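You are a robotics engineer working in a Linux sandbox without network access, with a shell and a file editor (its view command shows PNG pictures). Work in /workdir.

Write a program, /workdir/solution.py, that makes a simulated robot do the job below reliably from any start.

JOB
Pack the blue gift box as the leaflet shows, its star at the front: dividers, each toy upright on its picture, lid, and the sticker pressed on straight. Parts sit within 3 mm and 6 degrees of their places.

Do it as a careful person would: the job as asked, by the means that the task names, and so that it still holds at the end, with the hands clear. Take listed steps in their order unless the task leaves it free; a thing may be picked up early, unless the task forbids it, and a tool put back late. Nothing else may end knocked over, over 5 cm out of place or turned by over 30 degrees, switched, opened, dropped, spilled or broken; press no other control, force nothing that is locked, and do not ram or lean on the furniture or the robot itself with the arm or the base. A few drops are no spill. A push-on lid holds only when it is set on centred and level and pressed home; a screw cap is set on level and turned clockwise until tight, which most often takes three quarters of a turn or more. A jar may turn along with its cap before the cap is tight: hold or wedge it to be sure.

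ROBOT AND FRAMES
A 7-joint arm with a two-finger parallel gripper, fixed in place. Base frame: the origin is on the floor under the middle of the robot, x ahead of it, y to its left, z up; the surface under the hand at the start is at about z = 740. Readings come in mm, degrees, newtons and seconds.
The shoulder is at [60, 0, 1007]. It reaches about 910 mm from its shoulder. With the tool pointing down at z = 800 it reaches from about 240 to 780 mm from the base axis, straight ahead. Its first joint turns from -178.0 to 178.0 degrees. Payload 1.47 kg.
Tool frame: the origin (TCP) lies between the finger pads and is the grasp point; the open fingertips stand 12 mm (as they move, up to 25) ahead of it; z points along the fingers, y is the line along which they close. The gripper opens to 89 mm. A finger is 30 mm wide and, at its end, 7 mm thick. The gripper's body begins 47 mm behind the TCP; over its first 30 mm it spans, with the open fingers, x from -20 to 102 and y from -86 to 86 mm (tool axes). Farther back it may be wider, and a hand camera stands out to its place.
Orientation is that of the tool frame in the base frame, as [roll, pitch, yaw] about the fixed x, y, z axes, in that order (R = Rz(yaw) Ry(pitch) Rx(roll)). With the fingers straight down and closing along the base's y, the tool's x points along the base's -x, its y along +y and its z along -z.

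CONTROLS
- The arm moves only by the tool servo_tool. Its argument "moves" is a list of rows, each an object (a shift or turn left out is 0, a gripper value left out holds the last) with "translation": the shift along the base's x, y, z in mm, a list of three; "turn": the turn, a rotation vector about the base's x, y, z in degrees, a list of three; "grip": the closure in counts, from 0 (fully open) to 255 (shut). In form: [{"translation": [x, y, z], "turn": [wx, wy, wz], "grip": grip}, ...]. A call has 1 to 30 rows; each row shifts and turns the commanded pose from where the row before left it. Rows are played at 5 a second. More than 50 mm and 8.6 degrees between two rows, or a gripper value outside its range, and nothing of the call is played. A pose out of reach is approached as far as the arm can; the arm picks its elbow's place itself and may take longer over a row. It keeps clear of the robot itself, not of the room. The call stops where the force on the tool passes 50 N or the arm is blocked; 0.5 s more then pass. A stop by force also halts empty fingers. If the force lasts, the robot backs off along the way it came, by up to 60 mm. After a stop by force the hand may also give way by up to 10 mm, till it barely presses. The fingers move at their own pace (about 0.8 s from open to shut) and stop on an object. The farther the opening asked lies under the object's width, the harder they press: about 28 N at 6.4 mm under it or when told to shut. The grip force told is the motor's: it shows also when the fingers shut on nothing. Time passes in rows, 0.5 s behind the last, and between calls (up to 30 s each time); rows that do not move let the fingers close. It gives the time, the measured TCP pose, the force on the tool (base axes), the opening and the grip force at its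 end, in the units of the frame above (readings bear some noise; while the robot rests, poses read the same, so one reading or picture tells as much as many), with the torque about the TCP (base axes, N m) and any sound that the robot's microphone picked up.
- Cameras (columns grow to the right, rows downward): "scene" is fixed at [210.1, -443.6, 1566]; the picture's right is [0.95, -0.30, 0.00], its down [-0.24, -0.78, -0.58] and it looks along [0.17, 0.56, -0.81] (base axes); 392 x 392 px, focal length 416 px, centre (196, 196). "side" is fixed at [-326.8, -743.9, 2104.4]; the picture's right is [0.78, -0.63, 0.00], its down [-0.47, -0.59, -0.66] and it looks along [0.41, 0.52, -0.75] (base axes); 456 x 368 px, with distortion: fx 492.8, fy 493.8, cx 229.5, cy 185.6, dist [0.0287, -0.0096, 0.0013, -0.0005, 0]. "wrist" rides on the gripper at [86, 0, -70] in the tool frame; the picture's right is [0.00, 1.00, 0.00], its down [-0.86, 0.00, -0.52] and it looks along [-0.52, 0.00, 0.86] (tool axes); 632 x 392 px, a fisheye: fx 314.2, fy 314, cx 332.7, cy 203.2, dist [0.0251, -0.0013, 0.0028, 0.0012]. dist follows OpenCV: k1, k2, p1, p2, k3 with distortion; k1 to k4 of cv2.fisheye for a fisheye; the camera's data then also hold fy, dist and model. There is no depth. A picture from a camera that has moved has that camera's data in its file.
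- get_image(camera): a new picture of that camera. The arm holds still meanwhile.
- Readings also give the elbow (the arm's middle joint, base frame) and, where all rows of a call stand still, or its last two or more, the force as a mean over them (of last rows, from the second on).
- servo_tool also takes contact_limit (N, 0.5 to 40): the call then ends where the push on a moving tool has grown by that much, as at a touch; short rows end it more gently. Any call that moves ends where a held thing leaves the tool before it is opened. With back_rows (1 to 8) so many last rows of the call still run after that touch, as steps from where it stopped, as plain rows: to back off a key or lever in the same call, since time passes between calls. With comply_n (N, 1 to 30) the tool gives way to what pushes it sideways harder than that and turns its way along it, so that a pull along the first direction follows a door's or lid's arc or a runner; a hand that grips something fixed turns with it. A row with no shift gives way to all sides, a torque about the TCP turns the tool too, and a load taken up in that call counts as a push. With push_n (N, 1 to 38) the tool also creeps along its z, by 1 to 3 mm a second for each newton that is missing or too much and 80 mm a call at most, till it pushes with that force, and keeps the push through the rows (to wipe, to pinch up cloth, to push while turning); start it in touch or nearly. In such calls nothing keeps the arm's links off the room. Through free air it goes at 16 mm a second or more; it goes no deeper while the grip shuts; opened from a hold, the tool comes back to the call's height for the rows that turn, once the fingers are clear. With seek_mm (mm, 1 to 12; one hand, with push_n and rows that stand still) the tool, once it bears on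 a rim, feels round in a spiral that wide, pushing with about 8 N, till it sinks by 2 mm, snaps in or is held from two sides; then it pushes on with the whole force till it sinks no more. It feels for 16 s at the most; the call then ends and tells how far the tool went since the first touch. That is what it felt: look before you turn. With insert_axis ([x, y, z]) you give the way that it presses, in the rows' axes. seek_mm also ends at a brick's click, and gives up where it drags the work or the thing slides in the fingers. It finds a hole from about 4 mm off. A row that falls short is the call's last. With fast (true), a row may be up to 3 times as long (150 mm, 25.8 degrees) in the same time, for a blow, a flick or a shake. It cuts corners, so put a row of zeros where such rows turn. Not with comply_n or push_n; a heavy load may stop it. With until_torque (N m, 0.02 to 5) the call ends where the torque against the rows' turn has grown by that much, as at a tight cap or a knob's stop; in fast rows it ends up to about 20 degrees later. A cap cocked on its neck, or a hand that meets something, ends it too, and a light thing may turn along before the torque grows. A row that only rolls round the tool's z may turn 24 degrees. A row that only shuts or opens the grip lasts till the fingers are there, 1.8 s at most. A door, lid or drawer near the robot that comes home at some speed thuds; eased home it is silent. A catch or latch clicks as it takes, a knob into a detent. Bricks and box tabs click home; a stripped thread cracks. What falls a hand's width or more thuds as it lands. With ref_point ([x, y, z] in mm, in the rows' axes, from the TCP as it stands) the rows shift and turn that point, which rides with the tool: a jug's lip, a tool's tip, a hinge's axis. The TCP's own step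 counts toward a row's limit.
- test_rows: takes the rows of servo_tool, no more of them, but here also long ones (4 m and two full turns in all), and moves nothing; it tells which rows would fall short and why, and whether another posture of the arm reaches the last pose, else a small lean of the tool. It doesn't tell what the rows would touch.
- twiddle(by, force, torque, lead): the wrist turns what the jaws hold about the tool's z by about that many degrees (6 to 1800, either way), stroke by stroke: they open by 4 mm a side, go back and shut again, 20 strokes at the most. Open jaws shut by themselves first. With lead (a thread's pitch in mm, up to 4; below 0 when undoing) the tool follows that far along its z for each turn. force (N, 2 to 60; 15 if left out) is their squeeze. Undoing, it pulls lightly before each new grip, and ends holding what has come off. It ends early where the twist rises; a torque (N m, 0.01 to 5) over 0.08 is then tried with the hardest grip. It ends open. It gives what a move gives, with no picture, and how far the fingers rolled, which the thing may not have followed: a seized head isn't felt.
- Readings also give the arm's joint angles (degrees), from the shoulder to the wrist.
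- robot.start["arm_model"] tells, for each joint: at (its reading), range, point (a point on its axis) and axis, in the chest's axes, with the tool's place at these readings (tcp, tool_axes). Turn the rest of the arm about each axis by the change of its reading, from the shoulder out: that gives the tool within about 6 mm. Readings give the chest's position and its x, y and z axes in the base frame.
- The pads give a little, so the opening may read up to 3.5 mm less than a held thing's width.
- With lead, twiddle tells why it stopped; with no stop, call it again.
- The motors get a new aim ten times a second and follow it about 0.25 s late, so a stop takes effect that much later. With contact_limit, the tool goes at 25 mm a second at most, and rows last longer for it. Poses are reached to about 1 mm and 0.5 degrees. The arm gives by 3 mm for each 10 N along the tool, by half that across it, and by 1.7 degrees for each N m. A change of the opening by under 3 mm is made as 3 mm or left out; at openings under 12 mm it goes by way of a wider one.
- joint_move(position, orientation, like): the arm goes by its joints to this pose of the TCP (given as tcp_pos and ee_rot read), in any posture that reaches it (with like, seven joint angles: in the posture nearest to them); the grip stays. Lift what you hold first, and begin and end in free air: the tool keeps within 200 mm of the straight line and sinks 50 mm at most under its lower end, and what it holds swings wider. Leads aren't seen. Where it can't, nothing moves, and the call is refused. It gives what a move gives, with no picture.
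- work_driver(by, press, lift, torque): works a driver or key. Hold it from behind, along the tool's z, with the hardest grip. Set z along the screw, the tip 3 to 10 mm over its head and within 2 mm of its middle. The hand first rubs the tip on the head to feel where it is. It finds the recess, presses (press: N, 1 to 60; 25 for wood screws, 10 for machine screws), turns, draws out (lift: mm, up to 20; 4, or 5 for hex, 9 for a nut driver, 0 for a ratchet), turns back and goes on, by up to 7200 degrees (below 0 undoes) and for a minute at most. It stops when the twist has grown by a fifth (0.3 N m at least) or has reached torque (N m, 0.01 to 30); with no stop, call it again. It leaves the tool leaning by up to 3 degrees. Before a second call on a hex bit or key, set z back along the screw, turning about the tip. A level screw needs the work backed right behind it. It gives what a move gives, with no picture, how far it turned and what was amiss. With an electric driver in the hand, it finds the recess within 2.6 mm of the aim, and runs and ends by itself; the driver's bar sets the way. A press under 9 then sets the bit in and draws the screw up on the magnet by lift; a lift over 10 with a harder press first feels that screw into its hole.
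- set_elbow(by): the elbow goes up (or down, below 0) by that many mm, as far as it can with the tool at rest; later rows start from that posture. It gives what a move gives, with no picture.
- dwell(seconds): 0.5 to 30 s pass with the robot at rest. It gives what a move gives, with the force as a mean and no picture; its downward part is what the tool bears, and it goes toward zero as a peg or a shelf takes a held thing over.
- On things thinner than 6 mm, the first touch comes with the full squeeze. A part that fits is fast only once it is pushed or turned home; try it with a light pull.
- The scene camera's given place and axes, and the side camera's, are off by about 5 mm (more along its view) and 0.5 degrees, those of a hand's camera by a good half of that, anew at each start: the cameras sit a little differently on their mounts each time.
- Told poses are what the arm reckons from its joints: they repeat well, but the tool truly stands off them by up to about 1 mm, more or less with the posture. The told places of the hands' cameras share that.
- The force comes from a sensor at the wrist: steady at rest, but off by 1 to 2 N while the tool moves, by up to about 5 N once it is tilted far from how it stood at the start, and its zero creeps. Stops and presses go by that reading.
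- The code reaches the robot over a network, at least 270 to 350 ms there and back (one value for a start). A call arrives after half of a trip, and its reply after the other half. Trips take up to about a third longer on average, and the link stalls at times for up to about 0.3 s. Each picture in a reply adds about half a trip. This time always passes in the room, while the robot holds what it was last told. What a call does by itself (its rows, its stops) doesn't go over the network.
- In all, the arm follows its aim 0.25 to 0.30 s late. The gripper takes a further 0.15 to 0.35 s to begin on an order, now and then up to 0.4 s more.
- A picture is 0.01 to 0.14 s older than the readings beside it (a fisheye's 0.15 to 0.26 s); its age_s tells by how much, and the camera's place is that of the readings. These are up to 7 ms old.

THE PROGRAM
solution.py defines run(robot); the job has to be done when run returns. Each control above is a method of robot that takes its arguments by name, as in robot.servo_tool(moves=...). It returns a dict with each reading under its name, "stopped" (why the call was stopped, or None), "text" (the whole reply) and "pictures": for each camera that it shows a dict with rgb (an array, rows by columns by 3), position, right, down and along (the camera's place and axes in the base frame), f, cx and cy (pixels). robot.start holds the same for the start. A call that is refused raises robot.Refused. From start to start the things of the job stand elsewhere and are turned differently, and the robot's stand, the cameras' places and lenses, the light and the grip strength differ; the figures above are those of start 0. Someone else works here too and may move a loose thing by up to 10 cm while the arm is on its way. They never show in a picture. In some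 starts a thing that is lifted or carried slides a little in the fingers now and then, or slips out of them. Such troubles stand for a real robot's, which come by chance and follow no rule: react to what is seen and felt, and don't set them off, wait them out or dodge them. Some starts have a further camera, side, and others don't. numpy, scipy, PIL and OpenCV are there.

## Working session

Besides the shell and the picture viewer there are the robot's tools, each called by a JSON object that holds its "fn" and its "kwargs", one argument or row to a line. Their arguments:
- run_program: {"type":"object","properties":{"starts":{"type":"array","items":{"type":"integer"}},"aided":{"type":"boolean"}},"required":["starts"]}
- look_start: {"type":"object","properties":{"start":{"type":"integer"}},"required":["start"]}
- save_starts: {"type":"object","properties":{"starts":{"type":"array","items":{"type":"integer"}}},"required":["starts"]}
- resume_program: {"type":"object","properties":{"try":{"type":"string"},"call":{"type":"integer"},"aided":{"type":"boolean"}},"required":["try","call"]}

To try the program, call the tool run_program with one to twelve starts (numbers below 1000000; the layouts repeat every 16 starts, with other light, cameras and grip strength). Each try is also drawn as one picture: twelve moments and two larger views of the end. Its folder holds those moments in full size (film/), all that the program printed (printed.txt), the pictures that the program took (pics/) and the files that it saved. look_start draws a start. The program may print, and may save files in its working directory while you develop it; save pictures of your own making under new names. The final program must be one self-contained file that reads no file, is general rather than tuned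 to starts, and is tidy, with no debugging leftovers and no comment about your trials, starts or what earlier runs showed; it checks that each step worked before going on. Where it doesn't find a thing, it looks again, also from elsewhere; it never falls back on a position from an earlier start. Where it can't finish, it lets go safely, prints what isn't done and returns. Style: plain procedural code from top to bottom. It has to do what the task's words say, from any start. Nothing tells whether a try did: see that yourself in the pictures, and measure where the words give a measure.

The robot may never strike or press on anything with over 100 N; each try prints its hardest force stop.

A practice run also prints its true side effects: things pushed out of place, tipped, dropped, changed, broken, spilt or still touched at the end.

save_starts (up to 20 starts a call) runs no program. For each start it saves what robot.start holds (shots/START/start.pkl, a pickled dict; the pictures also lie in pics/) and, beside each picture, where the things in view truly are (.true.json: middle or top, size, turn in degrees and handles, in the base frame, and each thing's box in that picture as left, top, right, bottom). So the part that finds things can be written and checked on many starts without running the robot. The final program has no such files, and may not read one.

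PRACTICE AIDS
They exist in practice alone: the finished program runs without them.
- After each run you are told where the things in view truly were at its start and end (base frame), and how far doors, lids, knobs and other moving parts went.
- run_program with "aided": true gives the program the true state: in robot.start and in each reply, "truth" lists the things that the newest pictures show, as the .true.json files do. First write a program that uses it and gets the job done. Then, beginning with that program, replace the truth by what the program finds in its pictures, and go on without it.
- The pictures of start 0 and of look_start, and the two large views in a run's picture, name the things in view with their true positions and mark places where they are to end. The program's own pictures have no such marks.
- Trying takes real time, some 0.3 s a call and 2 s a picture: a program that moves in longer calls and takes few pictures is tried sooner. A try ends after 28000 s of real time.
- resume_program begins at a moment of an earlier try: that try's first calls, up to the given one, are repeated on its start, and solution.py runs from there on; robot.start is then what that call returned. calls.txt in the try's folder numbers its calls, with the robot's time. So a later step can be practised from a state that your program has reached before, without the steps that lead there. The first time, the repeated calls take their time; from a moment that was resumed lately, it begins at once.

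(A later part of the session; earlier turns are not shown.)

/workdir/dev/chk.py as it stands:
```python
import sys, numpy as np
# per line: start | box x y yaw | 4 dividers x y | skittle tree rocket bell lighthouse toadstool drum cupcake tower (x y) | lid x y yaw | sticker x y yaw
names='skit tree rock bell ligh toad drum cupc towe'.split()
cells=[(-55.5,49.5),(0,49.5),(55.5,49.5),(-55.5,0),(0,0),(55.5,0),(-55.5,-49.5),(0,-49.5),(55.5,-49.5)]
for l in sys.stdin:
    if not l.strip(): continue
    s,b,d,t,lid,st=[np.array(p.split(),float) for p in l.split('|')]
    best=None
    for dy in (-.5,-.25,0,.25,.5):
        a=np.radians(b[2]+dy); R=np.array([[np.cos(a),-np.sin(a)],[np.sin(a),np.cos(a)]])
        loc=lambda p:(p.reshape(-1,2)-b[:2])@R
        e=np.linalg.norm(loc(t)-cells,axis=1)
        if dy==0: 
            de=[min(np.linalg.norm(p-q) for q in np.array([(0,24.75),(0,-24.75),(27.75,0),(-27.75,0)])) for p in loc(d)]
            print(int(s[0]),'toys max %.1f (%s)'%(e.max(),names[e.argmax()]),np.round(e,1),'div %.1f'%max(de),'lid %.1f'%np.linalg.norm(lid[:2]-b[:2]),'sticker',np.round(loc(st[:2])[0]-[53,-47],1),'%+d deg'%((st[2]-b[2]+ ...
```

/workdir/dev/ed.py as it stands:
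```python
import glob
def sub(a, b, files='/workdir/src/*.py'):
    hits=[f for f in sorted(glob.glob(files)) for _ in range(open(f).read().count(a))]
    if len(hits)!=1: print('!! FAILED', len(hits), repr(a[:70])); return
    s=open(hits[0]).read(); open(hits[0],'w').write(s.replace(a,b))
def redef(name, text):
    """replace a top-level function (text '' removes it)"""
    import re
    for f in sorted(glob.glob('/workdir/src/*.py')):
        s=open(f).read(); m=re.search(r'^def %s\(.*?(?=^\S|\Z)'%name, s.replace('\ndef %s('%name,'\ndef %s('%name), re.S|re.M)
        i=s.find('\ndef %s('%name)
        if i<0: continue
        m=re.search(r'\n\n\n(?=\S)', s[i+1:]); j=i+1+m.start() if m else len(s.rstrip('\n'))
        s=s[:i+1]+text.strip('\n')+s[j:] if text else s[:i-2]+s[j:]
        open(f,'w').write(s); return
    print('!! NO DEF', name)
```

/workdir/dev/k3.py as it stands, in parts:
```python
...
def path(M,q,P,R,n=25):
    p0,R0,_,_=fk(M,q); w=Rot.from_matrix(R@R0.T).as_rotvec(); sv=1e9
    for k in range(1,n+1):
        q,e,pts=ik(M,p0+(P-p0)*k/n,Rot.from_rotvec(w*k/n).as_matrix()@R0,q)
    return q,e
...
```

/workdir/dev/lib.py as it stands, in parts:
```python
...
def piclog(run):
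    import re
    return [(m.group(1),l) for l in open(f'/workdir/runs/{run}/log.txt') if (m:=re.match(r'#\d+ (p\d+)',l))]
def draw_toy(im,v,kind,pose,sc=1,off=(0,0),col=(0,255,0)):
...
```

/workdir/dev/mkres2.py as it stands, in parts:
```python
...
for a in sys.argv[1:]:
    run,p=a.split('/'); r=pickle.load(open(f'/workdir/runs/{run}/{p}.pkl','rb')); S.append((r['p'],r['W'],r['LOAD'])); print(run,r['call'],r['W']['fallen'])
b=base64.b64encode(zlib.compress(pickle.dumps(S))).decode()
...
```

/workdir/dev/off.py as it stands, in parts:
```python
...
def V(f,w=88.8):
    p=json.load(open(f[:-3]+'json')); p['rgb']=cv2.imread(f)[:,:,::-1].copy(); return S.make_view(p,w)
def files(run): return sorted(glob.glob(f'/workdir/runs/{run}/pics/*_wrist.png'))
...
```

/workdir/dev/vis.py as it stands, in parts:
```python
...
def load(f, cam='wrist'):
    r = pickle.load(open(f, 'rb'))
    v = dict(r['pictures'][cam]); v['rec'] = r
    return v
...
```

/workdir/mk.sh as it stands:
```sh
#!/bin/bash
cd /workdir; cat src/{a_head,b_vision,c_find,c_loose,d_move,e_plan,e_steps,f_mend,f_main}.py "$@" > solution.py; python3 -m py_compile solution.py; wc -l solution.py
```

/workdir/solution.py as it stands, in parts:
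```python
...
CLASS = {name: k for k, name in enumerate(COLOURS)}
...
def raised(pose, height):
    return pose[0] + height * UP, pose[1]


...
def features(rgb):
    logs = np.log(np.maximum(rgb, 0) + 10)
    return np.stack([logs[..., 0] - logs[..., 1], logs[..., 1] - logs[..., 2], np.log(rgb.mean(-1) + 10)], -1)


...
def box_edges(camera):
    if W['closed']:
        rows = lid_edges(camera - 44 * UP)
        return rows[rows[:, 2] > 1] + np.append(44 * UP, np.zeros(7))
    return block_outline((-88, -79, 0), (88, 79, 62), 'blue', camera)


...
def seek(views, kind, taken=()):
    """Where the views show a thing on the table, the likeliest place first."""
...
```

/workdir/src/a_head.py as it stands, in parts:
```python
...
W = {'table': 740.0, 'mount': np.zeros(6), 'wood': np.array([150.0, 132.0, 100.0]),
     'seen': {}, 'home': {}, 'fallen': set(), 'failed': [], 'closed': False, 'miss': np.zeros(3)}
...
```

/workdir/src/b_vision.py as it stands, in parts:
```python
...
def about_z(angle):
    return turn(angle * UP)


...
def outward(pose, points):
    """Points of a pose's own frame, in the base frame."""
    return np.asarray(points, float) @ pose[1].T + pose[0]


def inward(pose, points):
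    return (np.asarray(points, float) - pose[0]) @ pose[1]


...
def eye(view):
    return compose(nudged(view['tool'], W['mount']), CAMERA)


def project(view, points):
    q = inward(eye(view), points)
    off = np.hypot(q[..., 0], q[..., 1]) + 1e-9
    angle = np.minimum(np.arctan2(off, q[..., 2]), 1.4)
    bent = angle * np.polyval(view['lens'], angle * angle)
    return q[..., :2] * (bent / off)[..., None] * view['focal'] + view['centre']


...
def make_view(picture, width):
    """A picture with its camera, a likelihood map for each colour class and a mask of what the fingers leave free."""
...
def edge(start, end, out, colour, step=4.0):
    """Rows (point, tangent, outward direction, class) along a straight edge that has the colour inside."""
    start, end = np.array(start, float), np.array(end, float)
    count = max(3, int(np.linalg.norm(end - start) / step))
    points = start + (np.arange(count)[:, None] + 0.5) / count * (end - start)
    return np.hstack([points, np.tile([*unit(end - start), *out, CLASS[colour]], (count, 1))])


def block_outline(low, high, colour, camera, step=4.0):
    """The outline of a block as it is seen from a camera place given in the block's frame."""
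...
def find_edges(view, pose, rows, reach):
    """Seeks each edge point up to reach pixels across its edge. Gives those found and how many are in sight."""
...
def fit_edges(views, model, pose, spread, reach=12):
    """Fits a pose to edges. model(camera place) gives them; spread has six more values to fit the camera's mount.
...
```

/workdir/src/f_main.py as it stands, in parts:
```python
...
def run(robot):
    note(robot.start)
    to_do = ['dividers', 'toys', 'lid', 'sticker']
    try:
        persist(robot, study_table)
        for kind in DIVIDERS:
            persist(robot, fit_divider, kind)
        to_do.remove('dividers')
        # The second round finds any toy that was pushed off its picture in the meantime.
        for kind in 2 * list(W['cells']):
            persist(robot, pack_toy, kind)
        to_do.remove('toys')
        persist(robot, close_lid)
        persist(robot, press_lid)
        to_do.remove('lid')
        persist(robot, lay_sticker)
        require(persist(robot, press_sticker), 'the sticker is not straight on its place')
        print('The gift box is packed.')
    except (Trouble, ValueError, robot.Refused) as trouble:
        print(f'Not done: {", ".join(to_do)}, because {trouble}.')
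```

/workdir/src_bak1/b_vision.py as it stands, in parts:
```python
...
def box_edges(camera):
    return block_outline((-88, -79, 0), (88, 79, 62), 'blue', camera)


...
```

View /workdir/v/t.png

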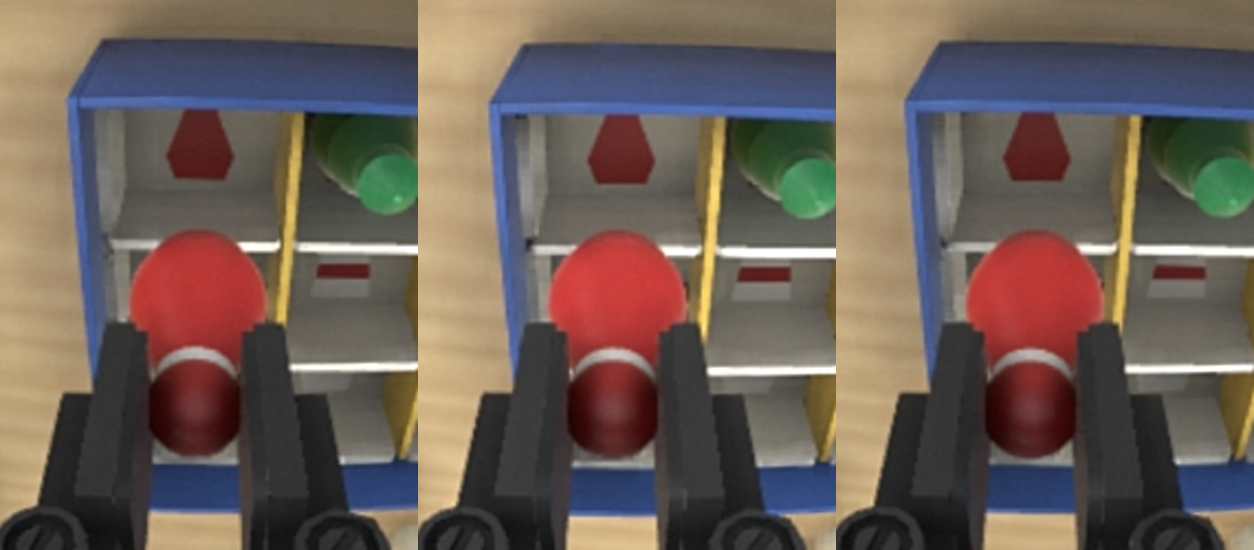

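```bash
cd /workdir && ./mk.sh && sed -n '/^def block_outline/,/^def find_edges/p' src/b_vision.py; cat > dev/b59.py <<'EOF'
import sys,pickle; sys.path.insert(0,'/workdir/dev')
from off import *
d=pickle.load(open('/workdir/runs/114_start1059/p049.pkl','rb')); W.update(d['W'])
v=S.make_view(d['pictures']['wrist'],d['width']); box=W['seen']['box']; print(box[0],W['mount'])
pal=np.array([[150,132,100],[255,255,255],[20,20,20],[30,60,200],[255,220,0],[220,0,0],[0,160,0],[0,170,170],[130,0,180],[255,130,200],[255,130,0],[100,50,10]],np.uint8)
K=2.6; ims=[cv2.resize(a,None,fx=K,fy=K,interpolation=cv2.INTER_NEAREST) for a in (np.clip(v['rgb'],0,255).astype(np.uint8),pal[v['class'].argmax(0)])]
rows=S.box_edges(S.inward(box,S.eye(v)[0])); hit=S.find_edges(v,box,rows,16)
for im in ims:
    for p in S.project(v,S.outward(box,rows[:,:3])): cv2.circle(im,tuple(((p+.5)*K).astype(int).tolist()),2,(0,255,0),-1)
    for p in hit[1]: cv2.circle(im,tuple(((p+.5)*K).astype(int).tolist()),2,(255,0,255),-1)
cv2.imwrite('/workdir/v/t.png',np.hstack([im[int(80*K):int(350*K),int(245*K):int(560*K)] for im in ims])[:,:,::-1])
for reach in (4,8,16):
    p,q=S.fit_edges([v],S.box_edges,box,S.STANDING,reach); print(reach,S.inward(box,p[0]),q)
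EOF
python3 dev/b59.py
```

```text
1996 solution.py
def block_outline(low, high, colour, camera, step=4.0):
    """The outline of a block as it is seen from a camera place given in the block's frame."""
    ends, rows = np.array([low, high], float), []
    for along in range(3):
        a, b = (along + 1) % 3, (along + 2) % 3
        for i, j in ((0, 0), (0, 1), (1, 0), (1, 1)):
            corners = ends.copy()
            corners[:, a], corners[:, b] = ends[i, a], ends[j, b]
            out = np.zeros(3)
            out[a], out[b] = 2 * i - 1, 2 * j - 1
            facing = (camera - corners[0]) * out > 0
            if facing[a] != facing[b]:
                rows.append(edge(corners[0], corners[1], out, colour, step))
    return np.vstack(rows)


def find_edges(view, pose, rows, reach):
[328.5 577.4 739.9] [ 1.2  1.5 -0.8  0.2 -0.1 -0.3]
4 [ 0.4 -0.3  0. ] 0.6575342465753424
8 [ 0.4 -0.3  0. ] 0.6575342465753424
16 [ 0.3 -5.9  0. ] 0.5208333333333334
```

View /workdir/v/t.png

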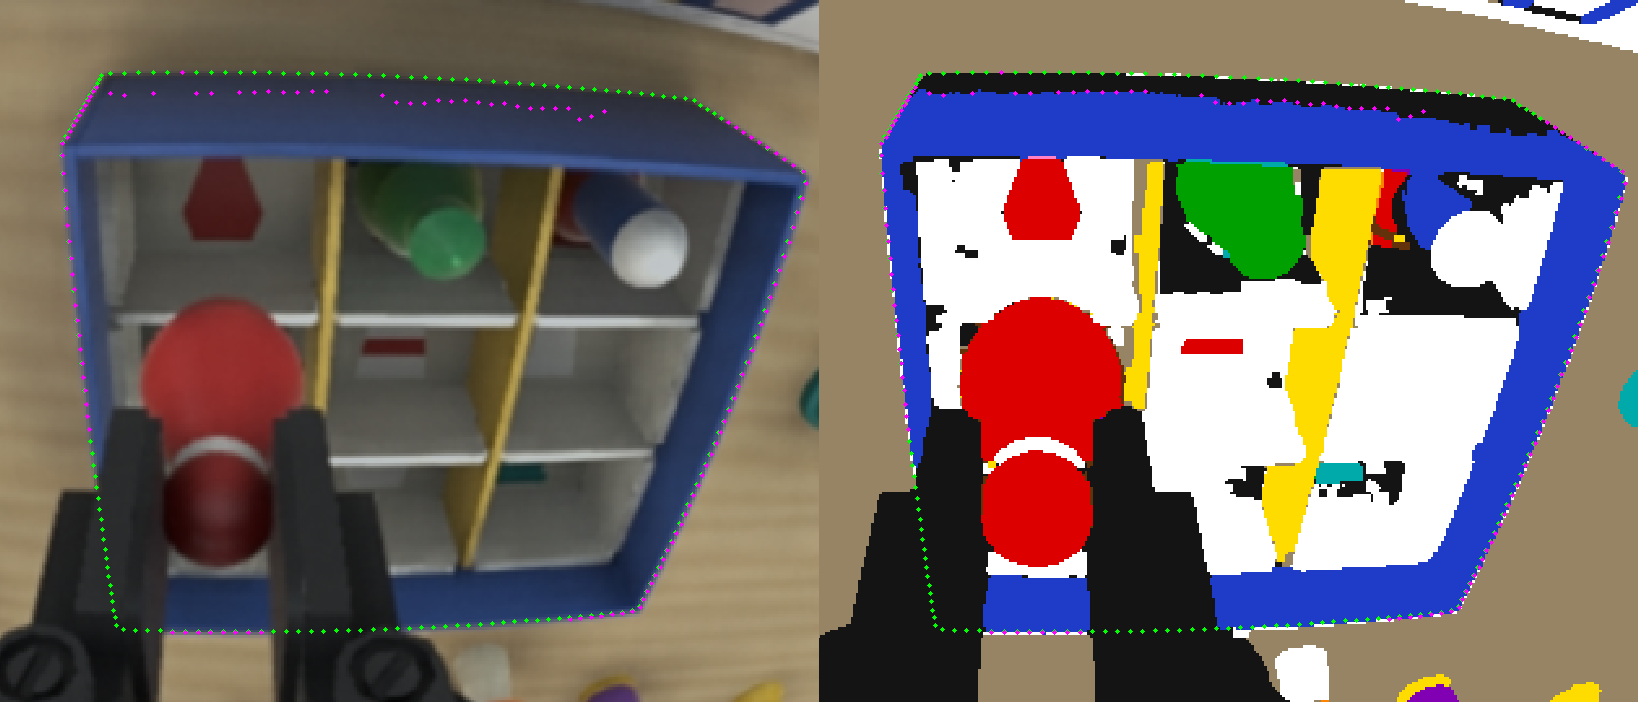

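```bash
cd /workdir && grep -n "\['class'\]" src/*.py | cut -c1-150; ls -d runs/*/ | while read d; do n=$(ls $d*.pkl 2>/dev/null | wc -l); [ $n -gt 45 ] && echo -n "$(basename $d):$n "; done | tail -c 700; cat > dev/bx.py <<'EOF'
import sys,pickle,re; sys.path.insert(0,'/workdir/dev')
from off import *
C=S.CLASS
def A(c): return S.block_outline((-88,-79,0),(88,79,62),'blue',c)
def B(c):
    r=A(c); r[r[:,2]<30,9]=12; return r
def Cw(c):
    r=A(c); k=r[:,2]<30; r[k,6:9]*=-1; r[k,9]=C['wood']; return r
def rim(c):
    rows=[]
    for yaw,half,aside in ((0,82,76),(90,73,85),(180,82,76),(270,73,85)):
        R=S.about_z(yaw)
        if (c@R)[1]>aside: rows.append(S.edge(R@[-half,aside,62],R@[half,aside,62],R@[0,-1,0],'blue'))
    return rows
def E(c): return np.vstack([A(c)]+rim(c))
def F(c): return np.vstack([B(c)]+rim(c))
M=dict(A=A,B=B,C=Cw,E=E,F=F); res={k:[] for k in M}; names=[]
for run in sys.argv[2:]:
    log=open(f'/workdir/runs/{run}/log.txt').read(); W.pop('cast',0)
    ps=re.findall(r'#\d+ (p\d+) [^\n]*\n(?:    [^\n]*\n)*?    refit box',log)
    V(files(run)[0]) if run[:3]!='114' else 0
    for p in ps[::2 if run[:3]!='114' else 1]:
        d=pickle.load(open(f'/workdir/runs/{run}/{p}.pkl','rb'))
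        if d['W'].get('closed') or 'box' not in d['W']['seen']: continue
        t=[t for t in d.get('truth',[]) if 'gift box' in t['name']]
        if not t: continue
        W.update(d['W']); v=S.make_view(d['pictures']['wrist'],d['width']); box=W['seen']['box']
        if np.linalg.norm(box[0][:2]-t[0]['centre'][:2])>12: continue
        v['class']=np.vstack([v['class'],np.minimum(v['class'][2:4].sum(0,dtype=int),255).astype(np.uint8)[None]]); names.append(run+p)
        for k,m in M.items():
            q,a=S.fit_edges([v],m,box,S.STANDING,16); res[k].append([*(q[0][:2]-t[0]['centre'][:2]),a])
pickle.dump((names,res),open(sys.argv[1],'wb'))
EOF
R=($(ls runs | grep '^080_')); (python3 dev/bx.py /tmp/r1.pkl ${R[@]:0:5} 114_start1059 &  python3 dev/bx.py /tmp/r2.pkl ${R[@]:5:5}; wait) 2>&1 | tail; cat > dev/bx2.py <<'EOF'
import pickle,numpy as np
np.set_printoptions(precision=2,suppress=True)
n1,r1=pickle.load(open('/tmp/r1.pkl','rb')); n2,r2=pickle.load(open('/tmp/r2.pkl','rb')); N=n1+n2
for k in r1:
    r=np.array(r1[k]+r2[k]); e=np.hypot(r[:,0],r[:,1]); print(k,len(r),'err',np.percentile(e,[50,90,99,100]),'agree',np.percentile(r[:,2],[0,2,10,50]),[N[i] for i in np.argsort(-e)[:2]])
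EOF
python3 dev/bx2.py
```

```text
src/b_vision.py:151:    view['class'] = np.uint8(odds * (255 / odds.sum(0)) + 0.5)
src/b_vision.py:157:    return sum(view['class'][CLASS[name]] / np.float32(255) for name in names)
src/b_vision.py:162:    return sample(view['class'][k], pixels) / np.float32(255)
rt233:224 039_start234:147 041_start1000:90 043_start251:46 046_start258:65 046_start259:162 046_start260:83 046_start261:51 046_start262:86 046_start263:55 047_start258:60 048_start258:52 049_start264:168 049_start265:205 049_start266:125 049_start267:233 050_start268:141 050_start269:83 050_start270:175 050_start271:261 051_start272:99 051_start273:86 051_start274:143 051_start275:95 054_start274:58 055_start275:55 056_start275:55 057_start270:54 059_start276:151 059_start277:156 059_start278:214 059_start279:72 059_start280:186 059_start281:138 060_start279:46 061_start282:91 061_start283:75 061_start284:77 061_start285:73 061_start286:85 061_start287:83 070_start289:140 114_start1059:52 A 5 err [1.18 4.55 6.42 6.63] agree [0.52 0.54 0.6  0.73] ['114_start1059p049', '114_start1059p051']
B 5 err [1.   1.28 1.4  1.42] agree [0.96 0.96 0.97 0.99] ['114_start1059p051', '114_start1059p043']
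C 5 err [1.   1.28 1.4  1.42] agree [0.96 0.96 0.97 0.99] ['114_start1059p051', '114_start1059p043']
E 5 err [0.82 1.06 1.16 1.17] agree [0.71 0.71 0.73 0.77] ['114_start1059p051', '114_start1059p043']
F 5 err [0.82 1.14 1.26 1.27] agree [0.96 0.96 0.97 0.99] ['114_start1059p051', '114_start1059p043']
```

```bash
cd /workdir && (timeout 280 python3 dev/bx.py /tmp/r1.pkl $(ls runs | grep '^059_') 070_start289 114_start1059 & timeout 280 python3 dev/bx.py /tmp/r2.pkl $(ls runs | grep '^061_\|^051_'); wait) 2>&1 | tail -5; python3 dev/bx2.py
```

```text
A 270 err [0.86 1.78 2.38 6.63] agree [0.52 0.72 0.84 0.98] ['114_start1059p049', '061_start286p033']
B 270 err [0.86 1.76 2.31 2.59] agree [0.58 0.75 0.86 0.99] ['061_start286p033', '061_start286p027']
C 270 err [0.86 1.76 2.31 2.59] agree [0.58 0.75 0.86 0.99] ['061_start286p033', '061_start286p027']
E 270 err [0.85 1.75 2.27 2.59] agree [0.58 0.73 0.84 0.98] ['061_start286p033', '061_start286p027']
F 270 err [0.85 1.75 2.27 2.59] agree [0.58 0.75 0.87 0.98] ['061_start286p033', '061_start286p027']
```

```bash
cd /workdir/dev && cat > e203.py <<'EOF'
from ed import *
sub('''    return block_outline((-88, -79, 0), (88, 79, 62), 'blue', camera)
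''','''    rows = block_outline((-88, -79, 0), (88, 79, 62), 'blue', camera)
    # The foot of a wall lies in shade and hardly looks blue, so it is found by where the table's wood begins.
    foot = rows[:, 2] < 30
    rows[foot, 6:9], rows[foot, 9] = -rows[foot, 6:9], CLASS['wood']
    walls = [(about_z(yaw), half, aside) for yaw, half, aside in ((0, 82, 76), (90, 73, 85), (180, 82, 76), (270, 73, 85))]
    return np.vstack([rows] + [edge(axes @ [-half, aside, 62], axes @ [half, aside, 62], -axes[:, 1], 'blue')
                               for axes, half, aside in walls if camera @ axes[:, 1] > aside])
'''.replace('''    walls = [(about_z(yaw), half, aside) for yaw, half, aside in ((0, 82, 76), (90, 73, 85), (180, 82, 76), (270, 73, 85))]
''','''    walls = zip(map(about_z, (0, 90, 180, 270)), (82, 73, 82, 73), (76, 85, 76, 85))
'''))
EOF
python3 e203.py; cd ..; ./mk.sh; sed -n '/^def box_edges/,/^def divider_edges/p' solution.py; python3 dev/b59.py; cat > dev/mt.py <<'EOF'
import sys; sys.path.insert(0,'/workdir/dev')
from off import *
new=S.box_edges
def old(c): return S.block_outline((-88,-79,0),(88,79,62),'blue',c)
for run in sys.argv[1:]:
    W.pop('cast',0); W['mount']=np.zeros(6); W['seen'].clear(); W['closed']=False; fs=files(run)[1:]
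    sv=[V(f) for f in fs[:6]]; F=S.seek(sv,'box',[]); views=[V(f) for f in fs[6:12]]; out=[]
    for m in (old,new):
        W['mount']=np.zeros(6); b,a=S.fit_edges(views,m,F[0][0],(15,15,5,0,0,5,4,4,4,.4,.4,.4),16); W['mount']=np.zeros(6)
        b,a=S.fit_edges(views,m,S.raised(b,740-b[0][2]),(15,15,0,0,0,5,4,4,4,.4,.4,.4),16); out.append((b[0],a,W['mount'].copy()))
    print(run,'seek %.2f'%F[0][1],'agree %.2f %.2f'%(out[0][1],out[1][1]),'dbox',(out[1][0]-out[0][0])[:2],'dmount',np.array2string(out[1][2]-out[0][2],precision=2),'wood',S.features(W['wood'])[:2].round(2).tolist().__repr__()[:0],flush=True)
EOF
(python3 dev/mt.py 113_start1056 113_start1057 113_start1058 113_start1059 081_start1019 & python3 dev/mt.py 113_start1060 113_start1061 113_start1063 095_start1043 096_start1052; wait)
```

```text
2002 solution.py
def box_edges(camera):
    if W['closed']:
        rows = lid_edges(camera - 44 * UP)
        return rows[rows[:, 2] > 1] + np.append(44 * UP, np.zeros(7))
    rows = block_outline((-88, -79, 0), (88, 79, 62), 'blue', camera)
    # The foot of a wall lies in shade and hardly looks blue, so it is found by where the table's wood begins.
    foot = rows[:, 2] < 30
    rows[foot, 6:9], rows[foot, 9] = -rows[foot, 6:9], CLASS['wood']
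    walls = zip(map(about_z, (0, 90, 180, 270)), (82, 73, 82, 73), (76, 85, 76, 85))
    return np.vstack([rows] + [edge(axes @ [-half, aside, 62], axes @ [half, aside, 62], -axes[:, 1], 'blue')
                               for axes, half, aside in walls if camera @ axes[:, 1] > aside])


def divider_edges(kind, camera):
[328.5 577.4 739.9] [ 1.2  1.5 -0.8  0.2 -0.1 -0.3]
4 [0.3 0.  0. ] 0.9787234042553191
8 [0.3 0.  0. ] 0.9787234042553191
16 [0.3 0.  0. ] 0.9787234042553191
113_start1056 seek 0.95 agree 0.92 0.95 dbox [ 0.1 -0. ] dmount [-0.3   0.09 -0.15  0.04  0.1  -0.02] wood 
113_start1060 seek 0.60 agree 0.91 0.94 dbox [0.1 0.1] dmount [-0.31 -0.1  -0.15 -0.1   0.1   0.19] wood 
113_start1061 seek 0.95 agree 0.96 0.96 dbox [0. 0.] dmount [-0.1  -0.11 -0.03 -0.05  0.03  0.05] wood 
113_start1057 seek 0.75 agree 0.89 0.93 dbox [ 0.1 -0. ] dmount [-0.44  0.1  -0.22  0.05  0.15 -0.05] wood 
113_start1063 seek 0.80 agree 0.94 0.97 dbox [ 0. -0.] dmount [-0.04  0.03 -0.04 -0.    0.03  0.06] wood 
113_start1058 seek 0.89 agree 0.91 0.95 dbox [ 0.1 -0. ] dmount [-0.45 -0.09 -0.21 -0.01  0.14 -0.06] wood 
095_start1043 seek 0.89 agree 0.90 0.94 dbox [-0.5 -0.2] dmount [-0.36  1.62 -0.75  0.33  0.12  0.04] wood 
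113_start1059 seek 0.91 agree 0.92 0.96 dbox [ 0. -0.] dmount [-0.18 -0.   -0.06  0.02  0.05 -0.09] wood 
096_start1052 seek 0.94 agree 0.91 0.95 dbox [ 0.1 -0. ] dmount [-0.26 -0.08 -0.13 -0.06  0.09  0.11] wood 
081_start1019 seek 0.94 agree 0.94 0.93 dbox [-0.  0.] dmount [-0.08  0.04 -0.    0.01  0.02 -0.  ] wood 
```

```bash
cd /workdir && ./mk.sh && python3 dev/unused.py | head -4; awk 'length>120' solution.py; cp solution.py final_v8.py; cat > /tmp/c1.txt <<'EOF'
1056|485 171 -89|509 172 485 143 460 171 484 199|533 228 534 173 535 118 484 226 483 171 485 116 434 225 435 171 434 115|485 171 -89|439 118 -89
1057|446 197 -74|469 204 438 224 422 191 453 171|479 264 494 212 507 158 432 252 445 197 461 144 385 239 397 184 413 131|446 198 -74|415 134 -74
1058|249 559 -51|230 544 232 580 268 574 266 538|252 633 287 590 321 549 215 603 248 559 284 515 176 570 211 529 245 484|249 559 -51|244 488 -51
1060|230 531 -51|249 546 247 509 211 516 213 552|234 605 268 562 302 517 197 574 230 531 266 488 157 543 192 501 226 457|230 531 -51|227 461 -51
1061|470 305 27|481 284 446 293 459 328 495 318|398 325 447 349 498 375 422 281 471 304 519 330 443 237 492 262 542 285|470 305 27|539 288 27
1063|452 274 -88|476 275 452 247 427 274 451 302|500 332 501 276 503 221 451 329 451 275 455 218 401 328 404 273 404 218|452 274 -88|406 221 -88
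EOF
python3 dev/chk.py < /tmp/c1.txt
```

```text
2002 solution.py
unused ['run']
dups []
sticker_edges {'_camera'}
undefined []
1056 toys max 2.5 (towe) [0.8 1.2 1.7 0.5 2.  1.1 0.8 1.  2.5] div 0.9 lid 0.0 sticker [-0.8  0.1] +0 deg
1057 toys max 3.0 (drum) [0.7 1.4 2.  2.1 1.  0.5 3.  1.6 1.2] div 0.9 lid 1.0 sticker [-1.  -0.2] +0 deg
1058 toys max 2.4 (rock) [0.6 0.5 2.4 1.3 1.  0.9 1.1 1.2 0.9] div 0.7 lid 0.0 sticker [-1.  -1.6] +0 deg
1060 toys max 2.5 (rock) [0.5 0.5 2.5 1.9 0.  1.1 0.4 1.2 0.5] div 0.7 lid 0.0 sticker [-0.5  0.6] +0 deg
1061 toys max 1.9 (bell) [1.1 0.5 1.2 1.9 1.4 0.5 1.3 1.2 1.1] div 1.1 lid 0.0 sticker [0.8 0.5] +0 deg
1063 toys max 1.6 (cupc) [0.9 0.5 0.8 1.  1.4 1.2 0.5 1.6 1.3] div 1.2 lid 0.0 sticker [-1.6 -0.8] +0 deg
```

{"fn": "run_program", "kwargs": {
  "starts": [1059,1062,1064,1065,1066,1067,1068,1069]
}}

```text
start 1059: the program ran to its end; ended at 1446 s after 756 calls; force stops 0; side effects: none; picture: runs/115_start1059/film.png
truly, at the start (base frame, mm): toy gift box middle [274.0, 552.0, 771.0], turned -44.0 degrees; long divider middle [35.0, 600.0, 763.0], turned -54.0 degrees; short divider middle [8.0, 580.0, 763.0], turned -54.0 degrees; long divider middle [90.0, 640.0, 763.0], turned -54.0 degrees; short divider middle [63.0, 620.0, 763.0], turned -54.0 degrees; wooden skittle middle [88.0, 474.0, 766.0], turned -151.0 degrees; wooden tree middle [351.0, 375.0, 766.0], turned -34.0 degrees; wooden rocket middle [452.0, 528.0, 766.0], turned -142.0 degrees; wooden bell middle [353.0, 205.0, 766.0], turned -49.0 degrees; wooden lighthouse middle [502.0, 358.0, 766.0], turned -20.0 degrees; wooden toadstool middle [255.0, 393.0, 766.0], turned 73.0 degrees; wooden drum middle [288.0, 307.0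, 763.0], turned 162.0 degrees; wooden cupcake middle [136.0, 429.0, 766.0], turned -145.0 degrees; wooden tower middle [451.0, 428.0, 766.0], turned -115.0 degrees; ribboned lid middle [136.0, 779.0, 762.0], turned -45.0 degrees; gift sticker middle [562.0, 447.0, 816.0], turned -44.0 degrees
truly, at the end (base frame, mm): toy gift box middle [272.0, 559.0, 771.0], turned -43.0 degrees; long divider middle [256.0, 542.0, 762.0], turned -43.0 degrees; short divider middle [252.0, 578.0, 762.0], turned -133.0 degrees; long divider middle [289.0, 577.0, 762.0], turned -43.0 degrees; short divider middle [293.0, 540.0, 762.0], turned -133.0 degrees; wooden skittle middle [266.0, 633.0, 770.0], turned 149.0 degrees; wooden tree middle [306.0, 595.0, 770.0], turned -34.0 degrees; wooden rocket middle [345.0, 557.0, 770.0], turned 128.0 degrees; wooden bell middle [231.0, 597.0, 770.0], turned 56.0 degrees; wooden lighthouse middle [274.0, 560.0, 770.0], turned -5.0 degrees; wooden toadstool middle [312.0, 520.0, 770.0], turned 143.0 degrees; wooden drum middle [199.0, 561.0, 767.0], turned 110.0 degrees; wooden cupcake middle [239.0, 523.0, 770.0], turned -175.0 degrees; wooden tower middle [278.0, 484.0, 770.0], turned -114.0 degrees; ribboned lid middle [272.0, 560.0, 806.0], turned -43.0 degrees; gift sticker middle [279.0, 490.0, 805.0], turned -44.0 degrees
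The gift box is packed.

start 1062: the program ran to its end; ended at 1479 s after 708 calls; force stops 0; side effects: none; picture: runs/115_start1062/film.png
truly, at the start (base frame, mm): toy gift box middle [519.0, 231.0, 771.0], turned 179.0 degrees; long divider middle [394.0, 547.0, 763.0], turned -96.0 degrees; short divider middle [360.0, 551.0, 763.0], turned -96.0 degrees; long divider middle [461.0, 540.0, 763.0], turned -96.0 degrees; short divider middle [428.0, 543.0, 763.0], turned -96.0 degrees; wooden skittle middle [498.0, 93.0, 766.0], turned 59.0 degrees; wooden tree middle [448.0, -113.0, 766.0], turned 117.0 degrees; wooden rocket middle [654.0, 242.0, 766.0], turned -61.0 degrees; wooden bell middle [365.0, 170.0, 766.0], turned -152.0 degrees; wooden lighthouse middle [625.0, -72.0, 766.0], turned -131.0 degrees; wooden toadstool middle [387.0, 339.0, 766.0], turned 131.0 degrees; wooden drum middle [418.0, 33.0, 763.0], turned 119.0 degrees; wooden cupcake middle [529.0, 372.0, 766.0], turned 85.0 degrees; wooden tower middle [355.0, 37.0, 766.0], turned 40.0 degrees; ribboned lid middle [592.0, 531.0, 762.0], turned -87.0 degrees; gift sticker middle [621.0, 28.0, 816.0], turned -88.0 degrees
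truly, at the end (base frame, mm): toy gift box middle [522.0, 238.0, 771.0], turned 179.0 degrees; long divider middle [522.0, 213.0, 762.0], turned 179.0 degrees; short divider middle [549.0, 237.0, 762.0], turned -91.0 degrees; long divider middle [522.0, 262.0, 762.0], turned 179.0 degrees; short divider middle [495.0, 238.0, 762.0], turned -91.0 degrees; wooden skittle middle [576.0, 186.0, 770.0], turned 133.0 degrees; wooden tree middle [521.0, 190.0, 770.0], turned -138.0 degrees; wooden rocket middle [466.0, 189.0, 770.0], turned -107.0 degrees; wooden bell middle [576.0, 236.0, 770.0], turned 177.0 degrees; wooden lighthouse middle [521.0, 238.0, 770.0], turned -86.0 degrees; wooden toadstool middle [466.0, 239.0, 770.0], turned 85.0 degrees; wooden drum middle [577.0, 287.0, 767.0], turned -153.0 degrees; wooden cupcake middle [523.0, 287.0, 770.0], turned 129.0 degrees; wooden tower middle [468.0, 288.0, 770.0], turned 115.0 degrees; ribboned lid middle [522.0, 238.0, 806.0], turned 179.0 degrees; gift sticker middle [470.0, 285.0, 805.0], turned 179.0 degrees
The gift box is packed.

start 1064: the program ran to its end; ended at 961 s after 519 calls; force stops 0; side effects: none; picture: runs/115_start1064/film.png
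truly, at the start (base frame, mm): toy gift box middle [502.0, 278.0, 771.0], turned -96.0 degrees; long divider middle [330.0, 536.0, 763.0], turned -82.0 degrees; short divider middle [296.0, 531.0, 763.0], turned -82.0 degrees; long divider middle [397.0, 546.0, 763.0], turned -82.0 degrees; short divider middle [363.0, 541.0, 763.0], turned -82.0 degrees; wooden skittle middle [600.0, 86.0, 766.0], turned -174.0 degrees; wooden tree middle [313.0, 152.0, 766.0], turned 140.0 degrees; wooden rocket middle [316.0, 354.0, 766.0], turned -98.0 degrees; wooden bell middle [395.0, 46.0, 766.0], turned 126.0 degrees; wooden lighthouse middle [490.0, -126.0, 766.0], turned 26.0 degrees; wooden toadstool middle [308.0, 216.0, 766.0], turned -3.0 degrees; wooden drum middle [351.0, -74.0, 763.0], turned 168.0 degrees; wooden cupcake middle [348.0, -203.0, 766.0], turned -98.0 degrees; wooden tower middle [506.0, 94.0, 766.0], turned 84.0 degrees; ribboned lid middle [530.0, 542.0, 762.0], turned -92.0 degrees; gift sticker middle [593.0, -28.0, 816.0], turned -97.0 degrees
truly, at the end (base frame, mm): toy gift box middle [508.0, 285.0, 771.0], turned -95.0 degrees; long divider middle [533.0, 283.0, 762.0], turned -95.0 degrees; short divider middle [505.0, 257.0, 762.0], turned 175.0 degrees; long divider middle [483.0, 287.0, 762.0], turned -95.0 degrees; short divider middle [511.0, 312.0, 762.0], turned 175.0 degrees; wooden skittle middle [563.0, 335.0, 770.0], turned 96.0 degrees; wooden tree middle [557.0, 280.0, 770.0], turned 111.0 degrees; wooden rocket middle [551.0, 225.0, 770.0], turned -158.0 degrees; wooden bell middle [513.0, 341.0, 770.0], turned -159.0 degrees; wooden lighthouse middle [508.0, 284.0, 770.0], turned 41.0 degrees; wooden toadstool middle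 [503.0, 230.0, 770.0], turned 42.0 degrees; wooden drum middle [462.0, 344.0, 767.0], turned -176.0 degrees; wooden cupcake middle [458.0, 289.0, 770.0], turned -68.0 degrees; wooden tower middle [453.0, 233.0, 770.0], turned 69.0 degrees; ribboned lid middle [508.0, 285.0, 806.0], turned -95.0 degrees; gift sticker middle [456.0, 235.0, 805.0], turned -95.0 degrees
The gift box is packed.

start 1065: the program ran to its end; ended at 922 s after 513 calls; force stops 0; side effects: none; picture: runs/115_start1065/film.png
truly, at the start (base frame, mm): toy gift box middle [493.0, 156.0, 771.0], turned -84.0 degrees; long divider middle [333.0, 382.0, 763.0], turned -91.0 degrees; short divider middle [299.0, 382.0, 763.0], turned -91.0 degrees; long divider middle [401.0, 380.0, 763.0], turned -91.0 degrees; short divider middle [367.0, 381.0, 763.0], turned -91.0 degrees; wooden skittle middle [318.0, -296.0, 766.0], turned 100.0 degrees; wooden tree middle [405.0, -73.0, 766.0], turned -84.0 degrees; wooden rocket middle [362.0, 242.0, 766.0], turned 109.0 degrees; wooden bell middle [313.0, 169.0, 766.0], turned 150.0 degrees; wooden lighthouse middle [592.0, 294.0, 766.0], turned 68.0 degrees; wooden toadstool middle [491.0, -67.0, 766.0], turned 15.0 degrees; wooden drum middle [585.0, -16.0, 763.0], turned 92.0 degrees; wooden cupcake middle [356.0, 13.0, 766.0], turned 94.0 degrees; wooden tower middle [296.0, -158.0, 766.0], turned -62.0 degrees; ribboned lid middle [520.0, 432.0, 762.0], turned 92.0 degrees; gift sticker middle [538.0, -145.0, 816.0], turned -82.0 degrees
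truly, at the end (base frame, mm): toy gift box middle [496.0, 162.0, 771.0], turned -84.0 degrees; long divider middle [520.0, 165.0, 762.0], turned -84.0 degrees; short divider middle [493.0, 190.0, 762.0], turned -174.0 degrees; long divider middle [471.0, 160.0, 762.0], turned -84.0 degrees; short divider middle [498.0, 135.0, 762.0], turned -174.0 degrees; wooden skittle middle [540.0, 221.0, 770.0], turned 160.0 degrees; wooden tree middle [546.0, 168.0, 770.0], turned -70.0 degrees; wooden rocket middle [551.0, 112.0, 770.0], turned 80.0 degrees; wooden bell middle [490.0, 217.0, 770.0], turned -148.0 degrees; wooden lighthouse middle [496.0, 162.0, 770.0], turned -7.0 degrees; wooden toadstool middle [501.0, 106.0, 770.0], turned 120.0 degrees; wooden drum middle [442.0, 212.0, 767.0], turned 90.0 degrees; wooden cupcake middle [447.0, 157.0, 770.0], turned 94.0 degrees; wooden tower middle [451.0, 102.0, 770.0], turned -18.0 degrees; ribboned lid middle [496.0, 162.0, 806.0], turned 96.0 degrees; gift sticker middle [454.0, 105.0, 805.0], turned -84.0 degrees
The gift box is packed.

start 1066: the program ran to its end; ended at 1077 s after 560 calls; force stops 0; side effects: none; picture: runs/115_start1066/film.png
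truly, at the start (base frame, mm): toy gift box middle [327.0, 506.0, 771.0], turned 53.0 degrees; long divider middle [2.0, 618.0, 763.0], turned -55.0 degrees; short divider middle [-25.0, 598.0, 763.0], turned -55.0 degrees; long divider middle [58.0, 657.0, 763.0], turned -55.0 degrees; short divider middle [30.0, 637.0, 763.0], turned -55.0 degrees; wooden skittle middle [455.0, 76.0, 766.0], turned 45.0 degrees; wooden tree middle [571.0, 207.0, 766.0], turned -154.0 degrees; wooden rocket middle [460.0, 415.0, 766.0], turned -117.0 degrees; wooden bell middle [403.0, 314.0, 766.0], turned -69.0 degrees; wooden lighthouse middle [483.0, 352.0, 766.0], turned 127.0 degrees; wooden toadstool middle [274.0, 340.0, 766.0], turned -173.0 degrees; wooden drum middle [108.0, 407.0, 763.0], turned -103.0 degrees; wooden cupcake middle [330.0, 266.0, 766.0], turned -22.0 degrees; wooden tower middle [436.0, 247.0, 766.0], turned -173.0 degrees; ribboned lid middle [150.0, 739.0, 762.0], turned -45.0 degrees; gift sticker middle [596.0, 446.0, 816.0], turned -66.0 degrees
truly, at the end (base frame, mm): toy gift box middle [327.0, 516.0, 771.0], turned 54.0 degrees; long divider middle [307.0, 530.0, 762.0], turned -126.0 degrees; short divider middle [310.0, 493.0, 762.0], turned -36.0 degrees; long divider middle [346.0, 501.0, 762.0], turned -126.0 degrees; short divider middle [343.0, 538.0, 762.0], turned -36.0 degrees; wooden skittle middle [253.0, 499.0, 770.0], turned -179.0 degrees; wooden tree middle [286.0, 546.0, 770.0], turned -34.0 degrees; wooden rocket middle [320.0, 589.0, 770.0], turned -12.0 degrees; wooden bell middle [294.0, 470.0, 770.0], turned -54.0 degrees; wooden lighthouse middle [326.0, 517.0, 770.0], turned -128.0 degrees; wooden toadstool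 middle [358.0, 560.0, 770.0], turned -173.0 degrees; wooden drum middle [335.0, 442.0, 767.0], turned -44.0 degrees; wooden cupcake middle [366.0, 486.0, 770.0], turned 83.0 degrees; wooden tower middle [399.0, 532.0, 770.0], turned -67.0 degrees; ribboned lid middle [327.0, 516.0, 806.0], turned -126.0 degrees; gift sticker middle [395.0, 532.0, 805.0], turned 54.0 degrees
The gift box is packed.

start 1067: the program ran to its end; ended at 1283 s after 662 calls; force stops 0; side effects: none; picture: runs/115_start1067/film.png
truly, at the start (base frame, mm): toy gift box middle [270.0, 491.0, 771.0], turned 59.0 degrees; long divider middle [-12.0, 574.0, 763.0], turned -46.0 degrees; short divider middle [-37.0, 550.0, 763.0], turned -46.0 degrees; long divider middle [37.0, 620.0, 763.0], turned -46.0 degrees; short divider middle [12.0, 597.0, 763.0], turned -46.0 degrees; wooden skittle middle [142.0, 405.0, 766.0], turned 48.0 degrees; wooden tree middle [449.0, 295.0, 766.0], turned -93.0 degrees; wooden rocket middle [366.0, 199.0, 766.0], turned -135.0 degrees; wooden bell middle [446.0, 49.0, 766.0], turned 159.0 degrees; wooden lighthouse middle [453.0, 396.0, 766.0], turned 23.0 degrees; wooden toadstool middle [191.0, 339.0, 766.0], turned 101.0 degrees; wooden drum middle [350.0, 315.0, 763.0], turned -21.0 degrees; wooden cupcake middle [69.0, 471.0, 766.0], turned 167.0 degrees; wooden tower middle [540.0, 253.0, 766.0], turned -28.0 degrees; ribboned lid middle [155.0, 671.0, 762.0], turned -45.0 degrees; gift sticker middle [536.0, 325.0, 816.0], turned -50.0 degrees
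truly, at the end (base frame, mm): toy gift box middle [269.0, 498.0, 771.0], turned 59.0 degrees; long divider middle [290.0, 486.0, 762.0], turned -121.0 degrees; short divider middle [283.0, 522.0, 762.0], turned -31.0 degrees; long divider middle [248.0, 511.0, 762.0], turned -121.0 degrees; short divider middle [254.0, 475.0, 762.0], turned -31.0 degrees; wooden skittle middle [197.0, 476.0, 770.0], turned 123.0 degrees; wooden tree middle [226.0, 523.0, 770.0], turned 12.0 degrees; wooden rocket middle [253.0, 571.0, 770.0], turned -14.0 degrees; wooden bell middle [240.0, 450.0, 770.0], turned -155.0 degrees; wooden lighthouse middle [268.0, 499.0, 770.0], turned 128.0 degrees; wooden toadstool middle [297.0, 545.0, 770.0], turned 87.0 degrees; wooden drum middle [284.0, 425.0, 767.0], turned 85.0 degrees; wooden cupcake middle [312.0, 473.0, 770.0], turned -80.0 degrees; wooden tower middle [340.0, 521.0, 770.0], turned 48.0 degrees; ribboned lid middle [269.0, 499.0, 806.0], turned -120.0 degrees; gift sticker middle [336.0, 521.0, 805.0], turned 60.0 degrees
The gift box is packed.

start 1068: the program ran to its end; ended at 1843 s after 923 calls; force stops 0; side effects: tb cupcake on the floor; picture: runs/115_start1068/film.png
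truly, at the start (base frame, mm): toy gift box middle [455.0, 254.0, 771.0], turned -87.0 degrees; long divider middle [330.0, 476.0, 763.0], turned -95.0 degrees; short divider middle [296.0, 479.0, 763.0], turned -95.0 degrees; long divider middle [398.0, 471.0, 763.0], turned -95.0 degrees; short divider middle [364.0, 474.0, 763.0], turned -95.0 degrees; wooden skittle middle [296.0, 222.0, 766.0], turned -65.0 degrees; wooden tree middle [527.0, 67.0, 766.0], turned -86.0 degrees; wooden rocket middle [475.0, -137.0, 766.0], turned -123.0 degrees; wooden bell middle [322.0, 75.0, 766.0], turned 166.0 degrees; wooden lighthouse middle [589.0, 155.0, 766.0], turned 119.0 degrees; wooden toadstool middle [411.0, -205.0, 766.0], turned -98.0 degrees; wooden drum middle [389.0, 31.0, 763.0], turned 142.0 degrees; wooden cupcake middle [302.0, 163.0, 766.0], turned -158.0 degrees; wooden tower middle [447.0, -56.0, 766.0], turned 99.0 degrees; ribboned lid middle [535.0, 493.0, 762.0], turned 99.0 degrees; gift sticker middle [582.0, -81.0, 816.0], turned -122.0 degrees
truly, at the end (base frame, mm): toy gift box middle [434.0, 192.0, 771.0], turned -85.0 degrees; long divider middle [458.0, 194.0, 762.0], turned -85.0 degrees; short divider middle [432.0, 219.0, 762.0], turned -175.0 degrees; long divider middle [409.0, 190.0, 762.0], turned -85.0 degrees; short divider middle [436.0, 165.0, 762.0], turned -175.0 degrees; wooden skittle middle [478.0, 252.0, 770.0], turned -111.0 degrees; wooden tree middle [483.0, 197.0, 770.0], turned -86.0 degrees; wooden rocket middle [488.0, 141.0, 770.0], turned -94.0 degrees; wooden bell middle [430.0, 246.0, 770.0], turned -119.0 degrees; wooden lighthouse middle [435.0, 193.0, 770.0], turned 44.0 degrees; wooden toadstool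 middle [439.0, 137.0, 770.0], turned 22.0 degrees; wooden drum middle [389.0, 31.0, 763.0], turned 142.0 degrees; wooden cupcake middle [89.0, 238.0, 18.0], turned -22.0 degrees; wooden tower middle [388.0, 133.0, 770.0], turned 115.0 degrees; ribboned lid middle [535.0, 493.0, 762.0], turned 99.0 degrees; gift sticker middle [582.0, -81.0, 816.0], turned -122.0 degrees
Not done: toys, lid, sticker, because the fingers missed the cupcake.

start 1069: the program ran to its end; ended at 1018 s after 563 calls; force stops 0; side effects: none; picture: runs/115_start1069/film.png
truly, at the start (base frame, mm): toy gift box middle [286.0, 537.0, 771.0], turned 44.0 degrees; long divider middle [33.0, 543.0, 763.0], turned -43.0 degrees; short divider middle [10.0, 518.0, 763.0], turned -43.0 degrees; long divider middle [79.0, 593.0, 763.0], turned -43.0 degrees; short divider middle [56.0, 568.0, 763.0], turned -43.0 degrees; wooden skittle middle [358.0, 306.0, 766.0], turned -52.0 degrees; wooden tree middle [538.0, 307.0, 766.0], turned -19.0 degrees; wooden rocket middle [269.0, 336.0, 766.0], turned -1.0 degrees; wooden bell middle [470.0, 278.0, 766.0], turned -95.0 degrees; wooden lighthouse middle [222.0, 635.0, 766.0], turned 43.0 degrees; wooden toadstool middle [299.0, 216.0, 766.0], turned -40.0 degrees; wooden drum middle [95.0, 436.0, 763.0], turned -35.0 degrees; wooden cupcake middle [473.0, 182.0, 766.0], turned 99.0 degrees; wooden tower middle [383.0, 450.0, 766.0], turned -86.0 degrees; ribboned lid middle [111.0, 735.0, 762.0], turned -43.0 degrees; gift sticker middle [540.0, 411.0, 816.0], turned -30.0 degrees
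truly, at the end (base frame, mm): toy gift box middle [288.0, 543.0, 771.0], turned 44.0 degrees; long divider middle [271.0, 560.0, 762.0], turned -136.0 degrees; short divider middle [267.0, 524.0, 762.0], turned -46.0 degrees; long divider middle [305.0, 525.0, 762.0], turned -136.0 degrees; short divider middle [307.0, 562.0, 762.0], turned -46.0 degrees; wooden skittle middle [214.0, 540.0, 770.0], turned 38.0 degrees; wooden tree middle [253.0, 579.0, 770.0], turned 86.0 degrees; wooden rocket middle [293.0, 616.0, 770.0], turned 74.0 degrees; wooden bell middle [248.0, 503.0, 770.0], turned -80.0 degrees; wooden lighthouse middle [287.0, 542.0, 770.0], turned 58.0 degrees; wooden toadstool middle [329.0, 581.0, 770.0], turned -40.0 degrees; wooden drum middle [281.0, 469.0, 767.0], turned 40.0 degrees; wooden cupcake middle [321.0, 507.0, 770.0], turned -156.0 degrees; wooden tower middle [362.0, 545.0, 770.0], turned -11.0 degrees; ribboned lid middle [288.0, 543.0, 806.0], turned -136.0 degrees; gift sticker middle [359.0, 546.0, 805.0], turned 44.0 degrees
The gift box is packed.
```

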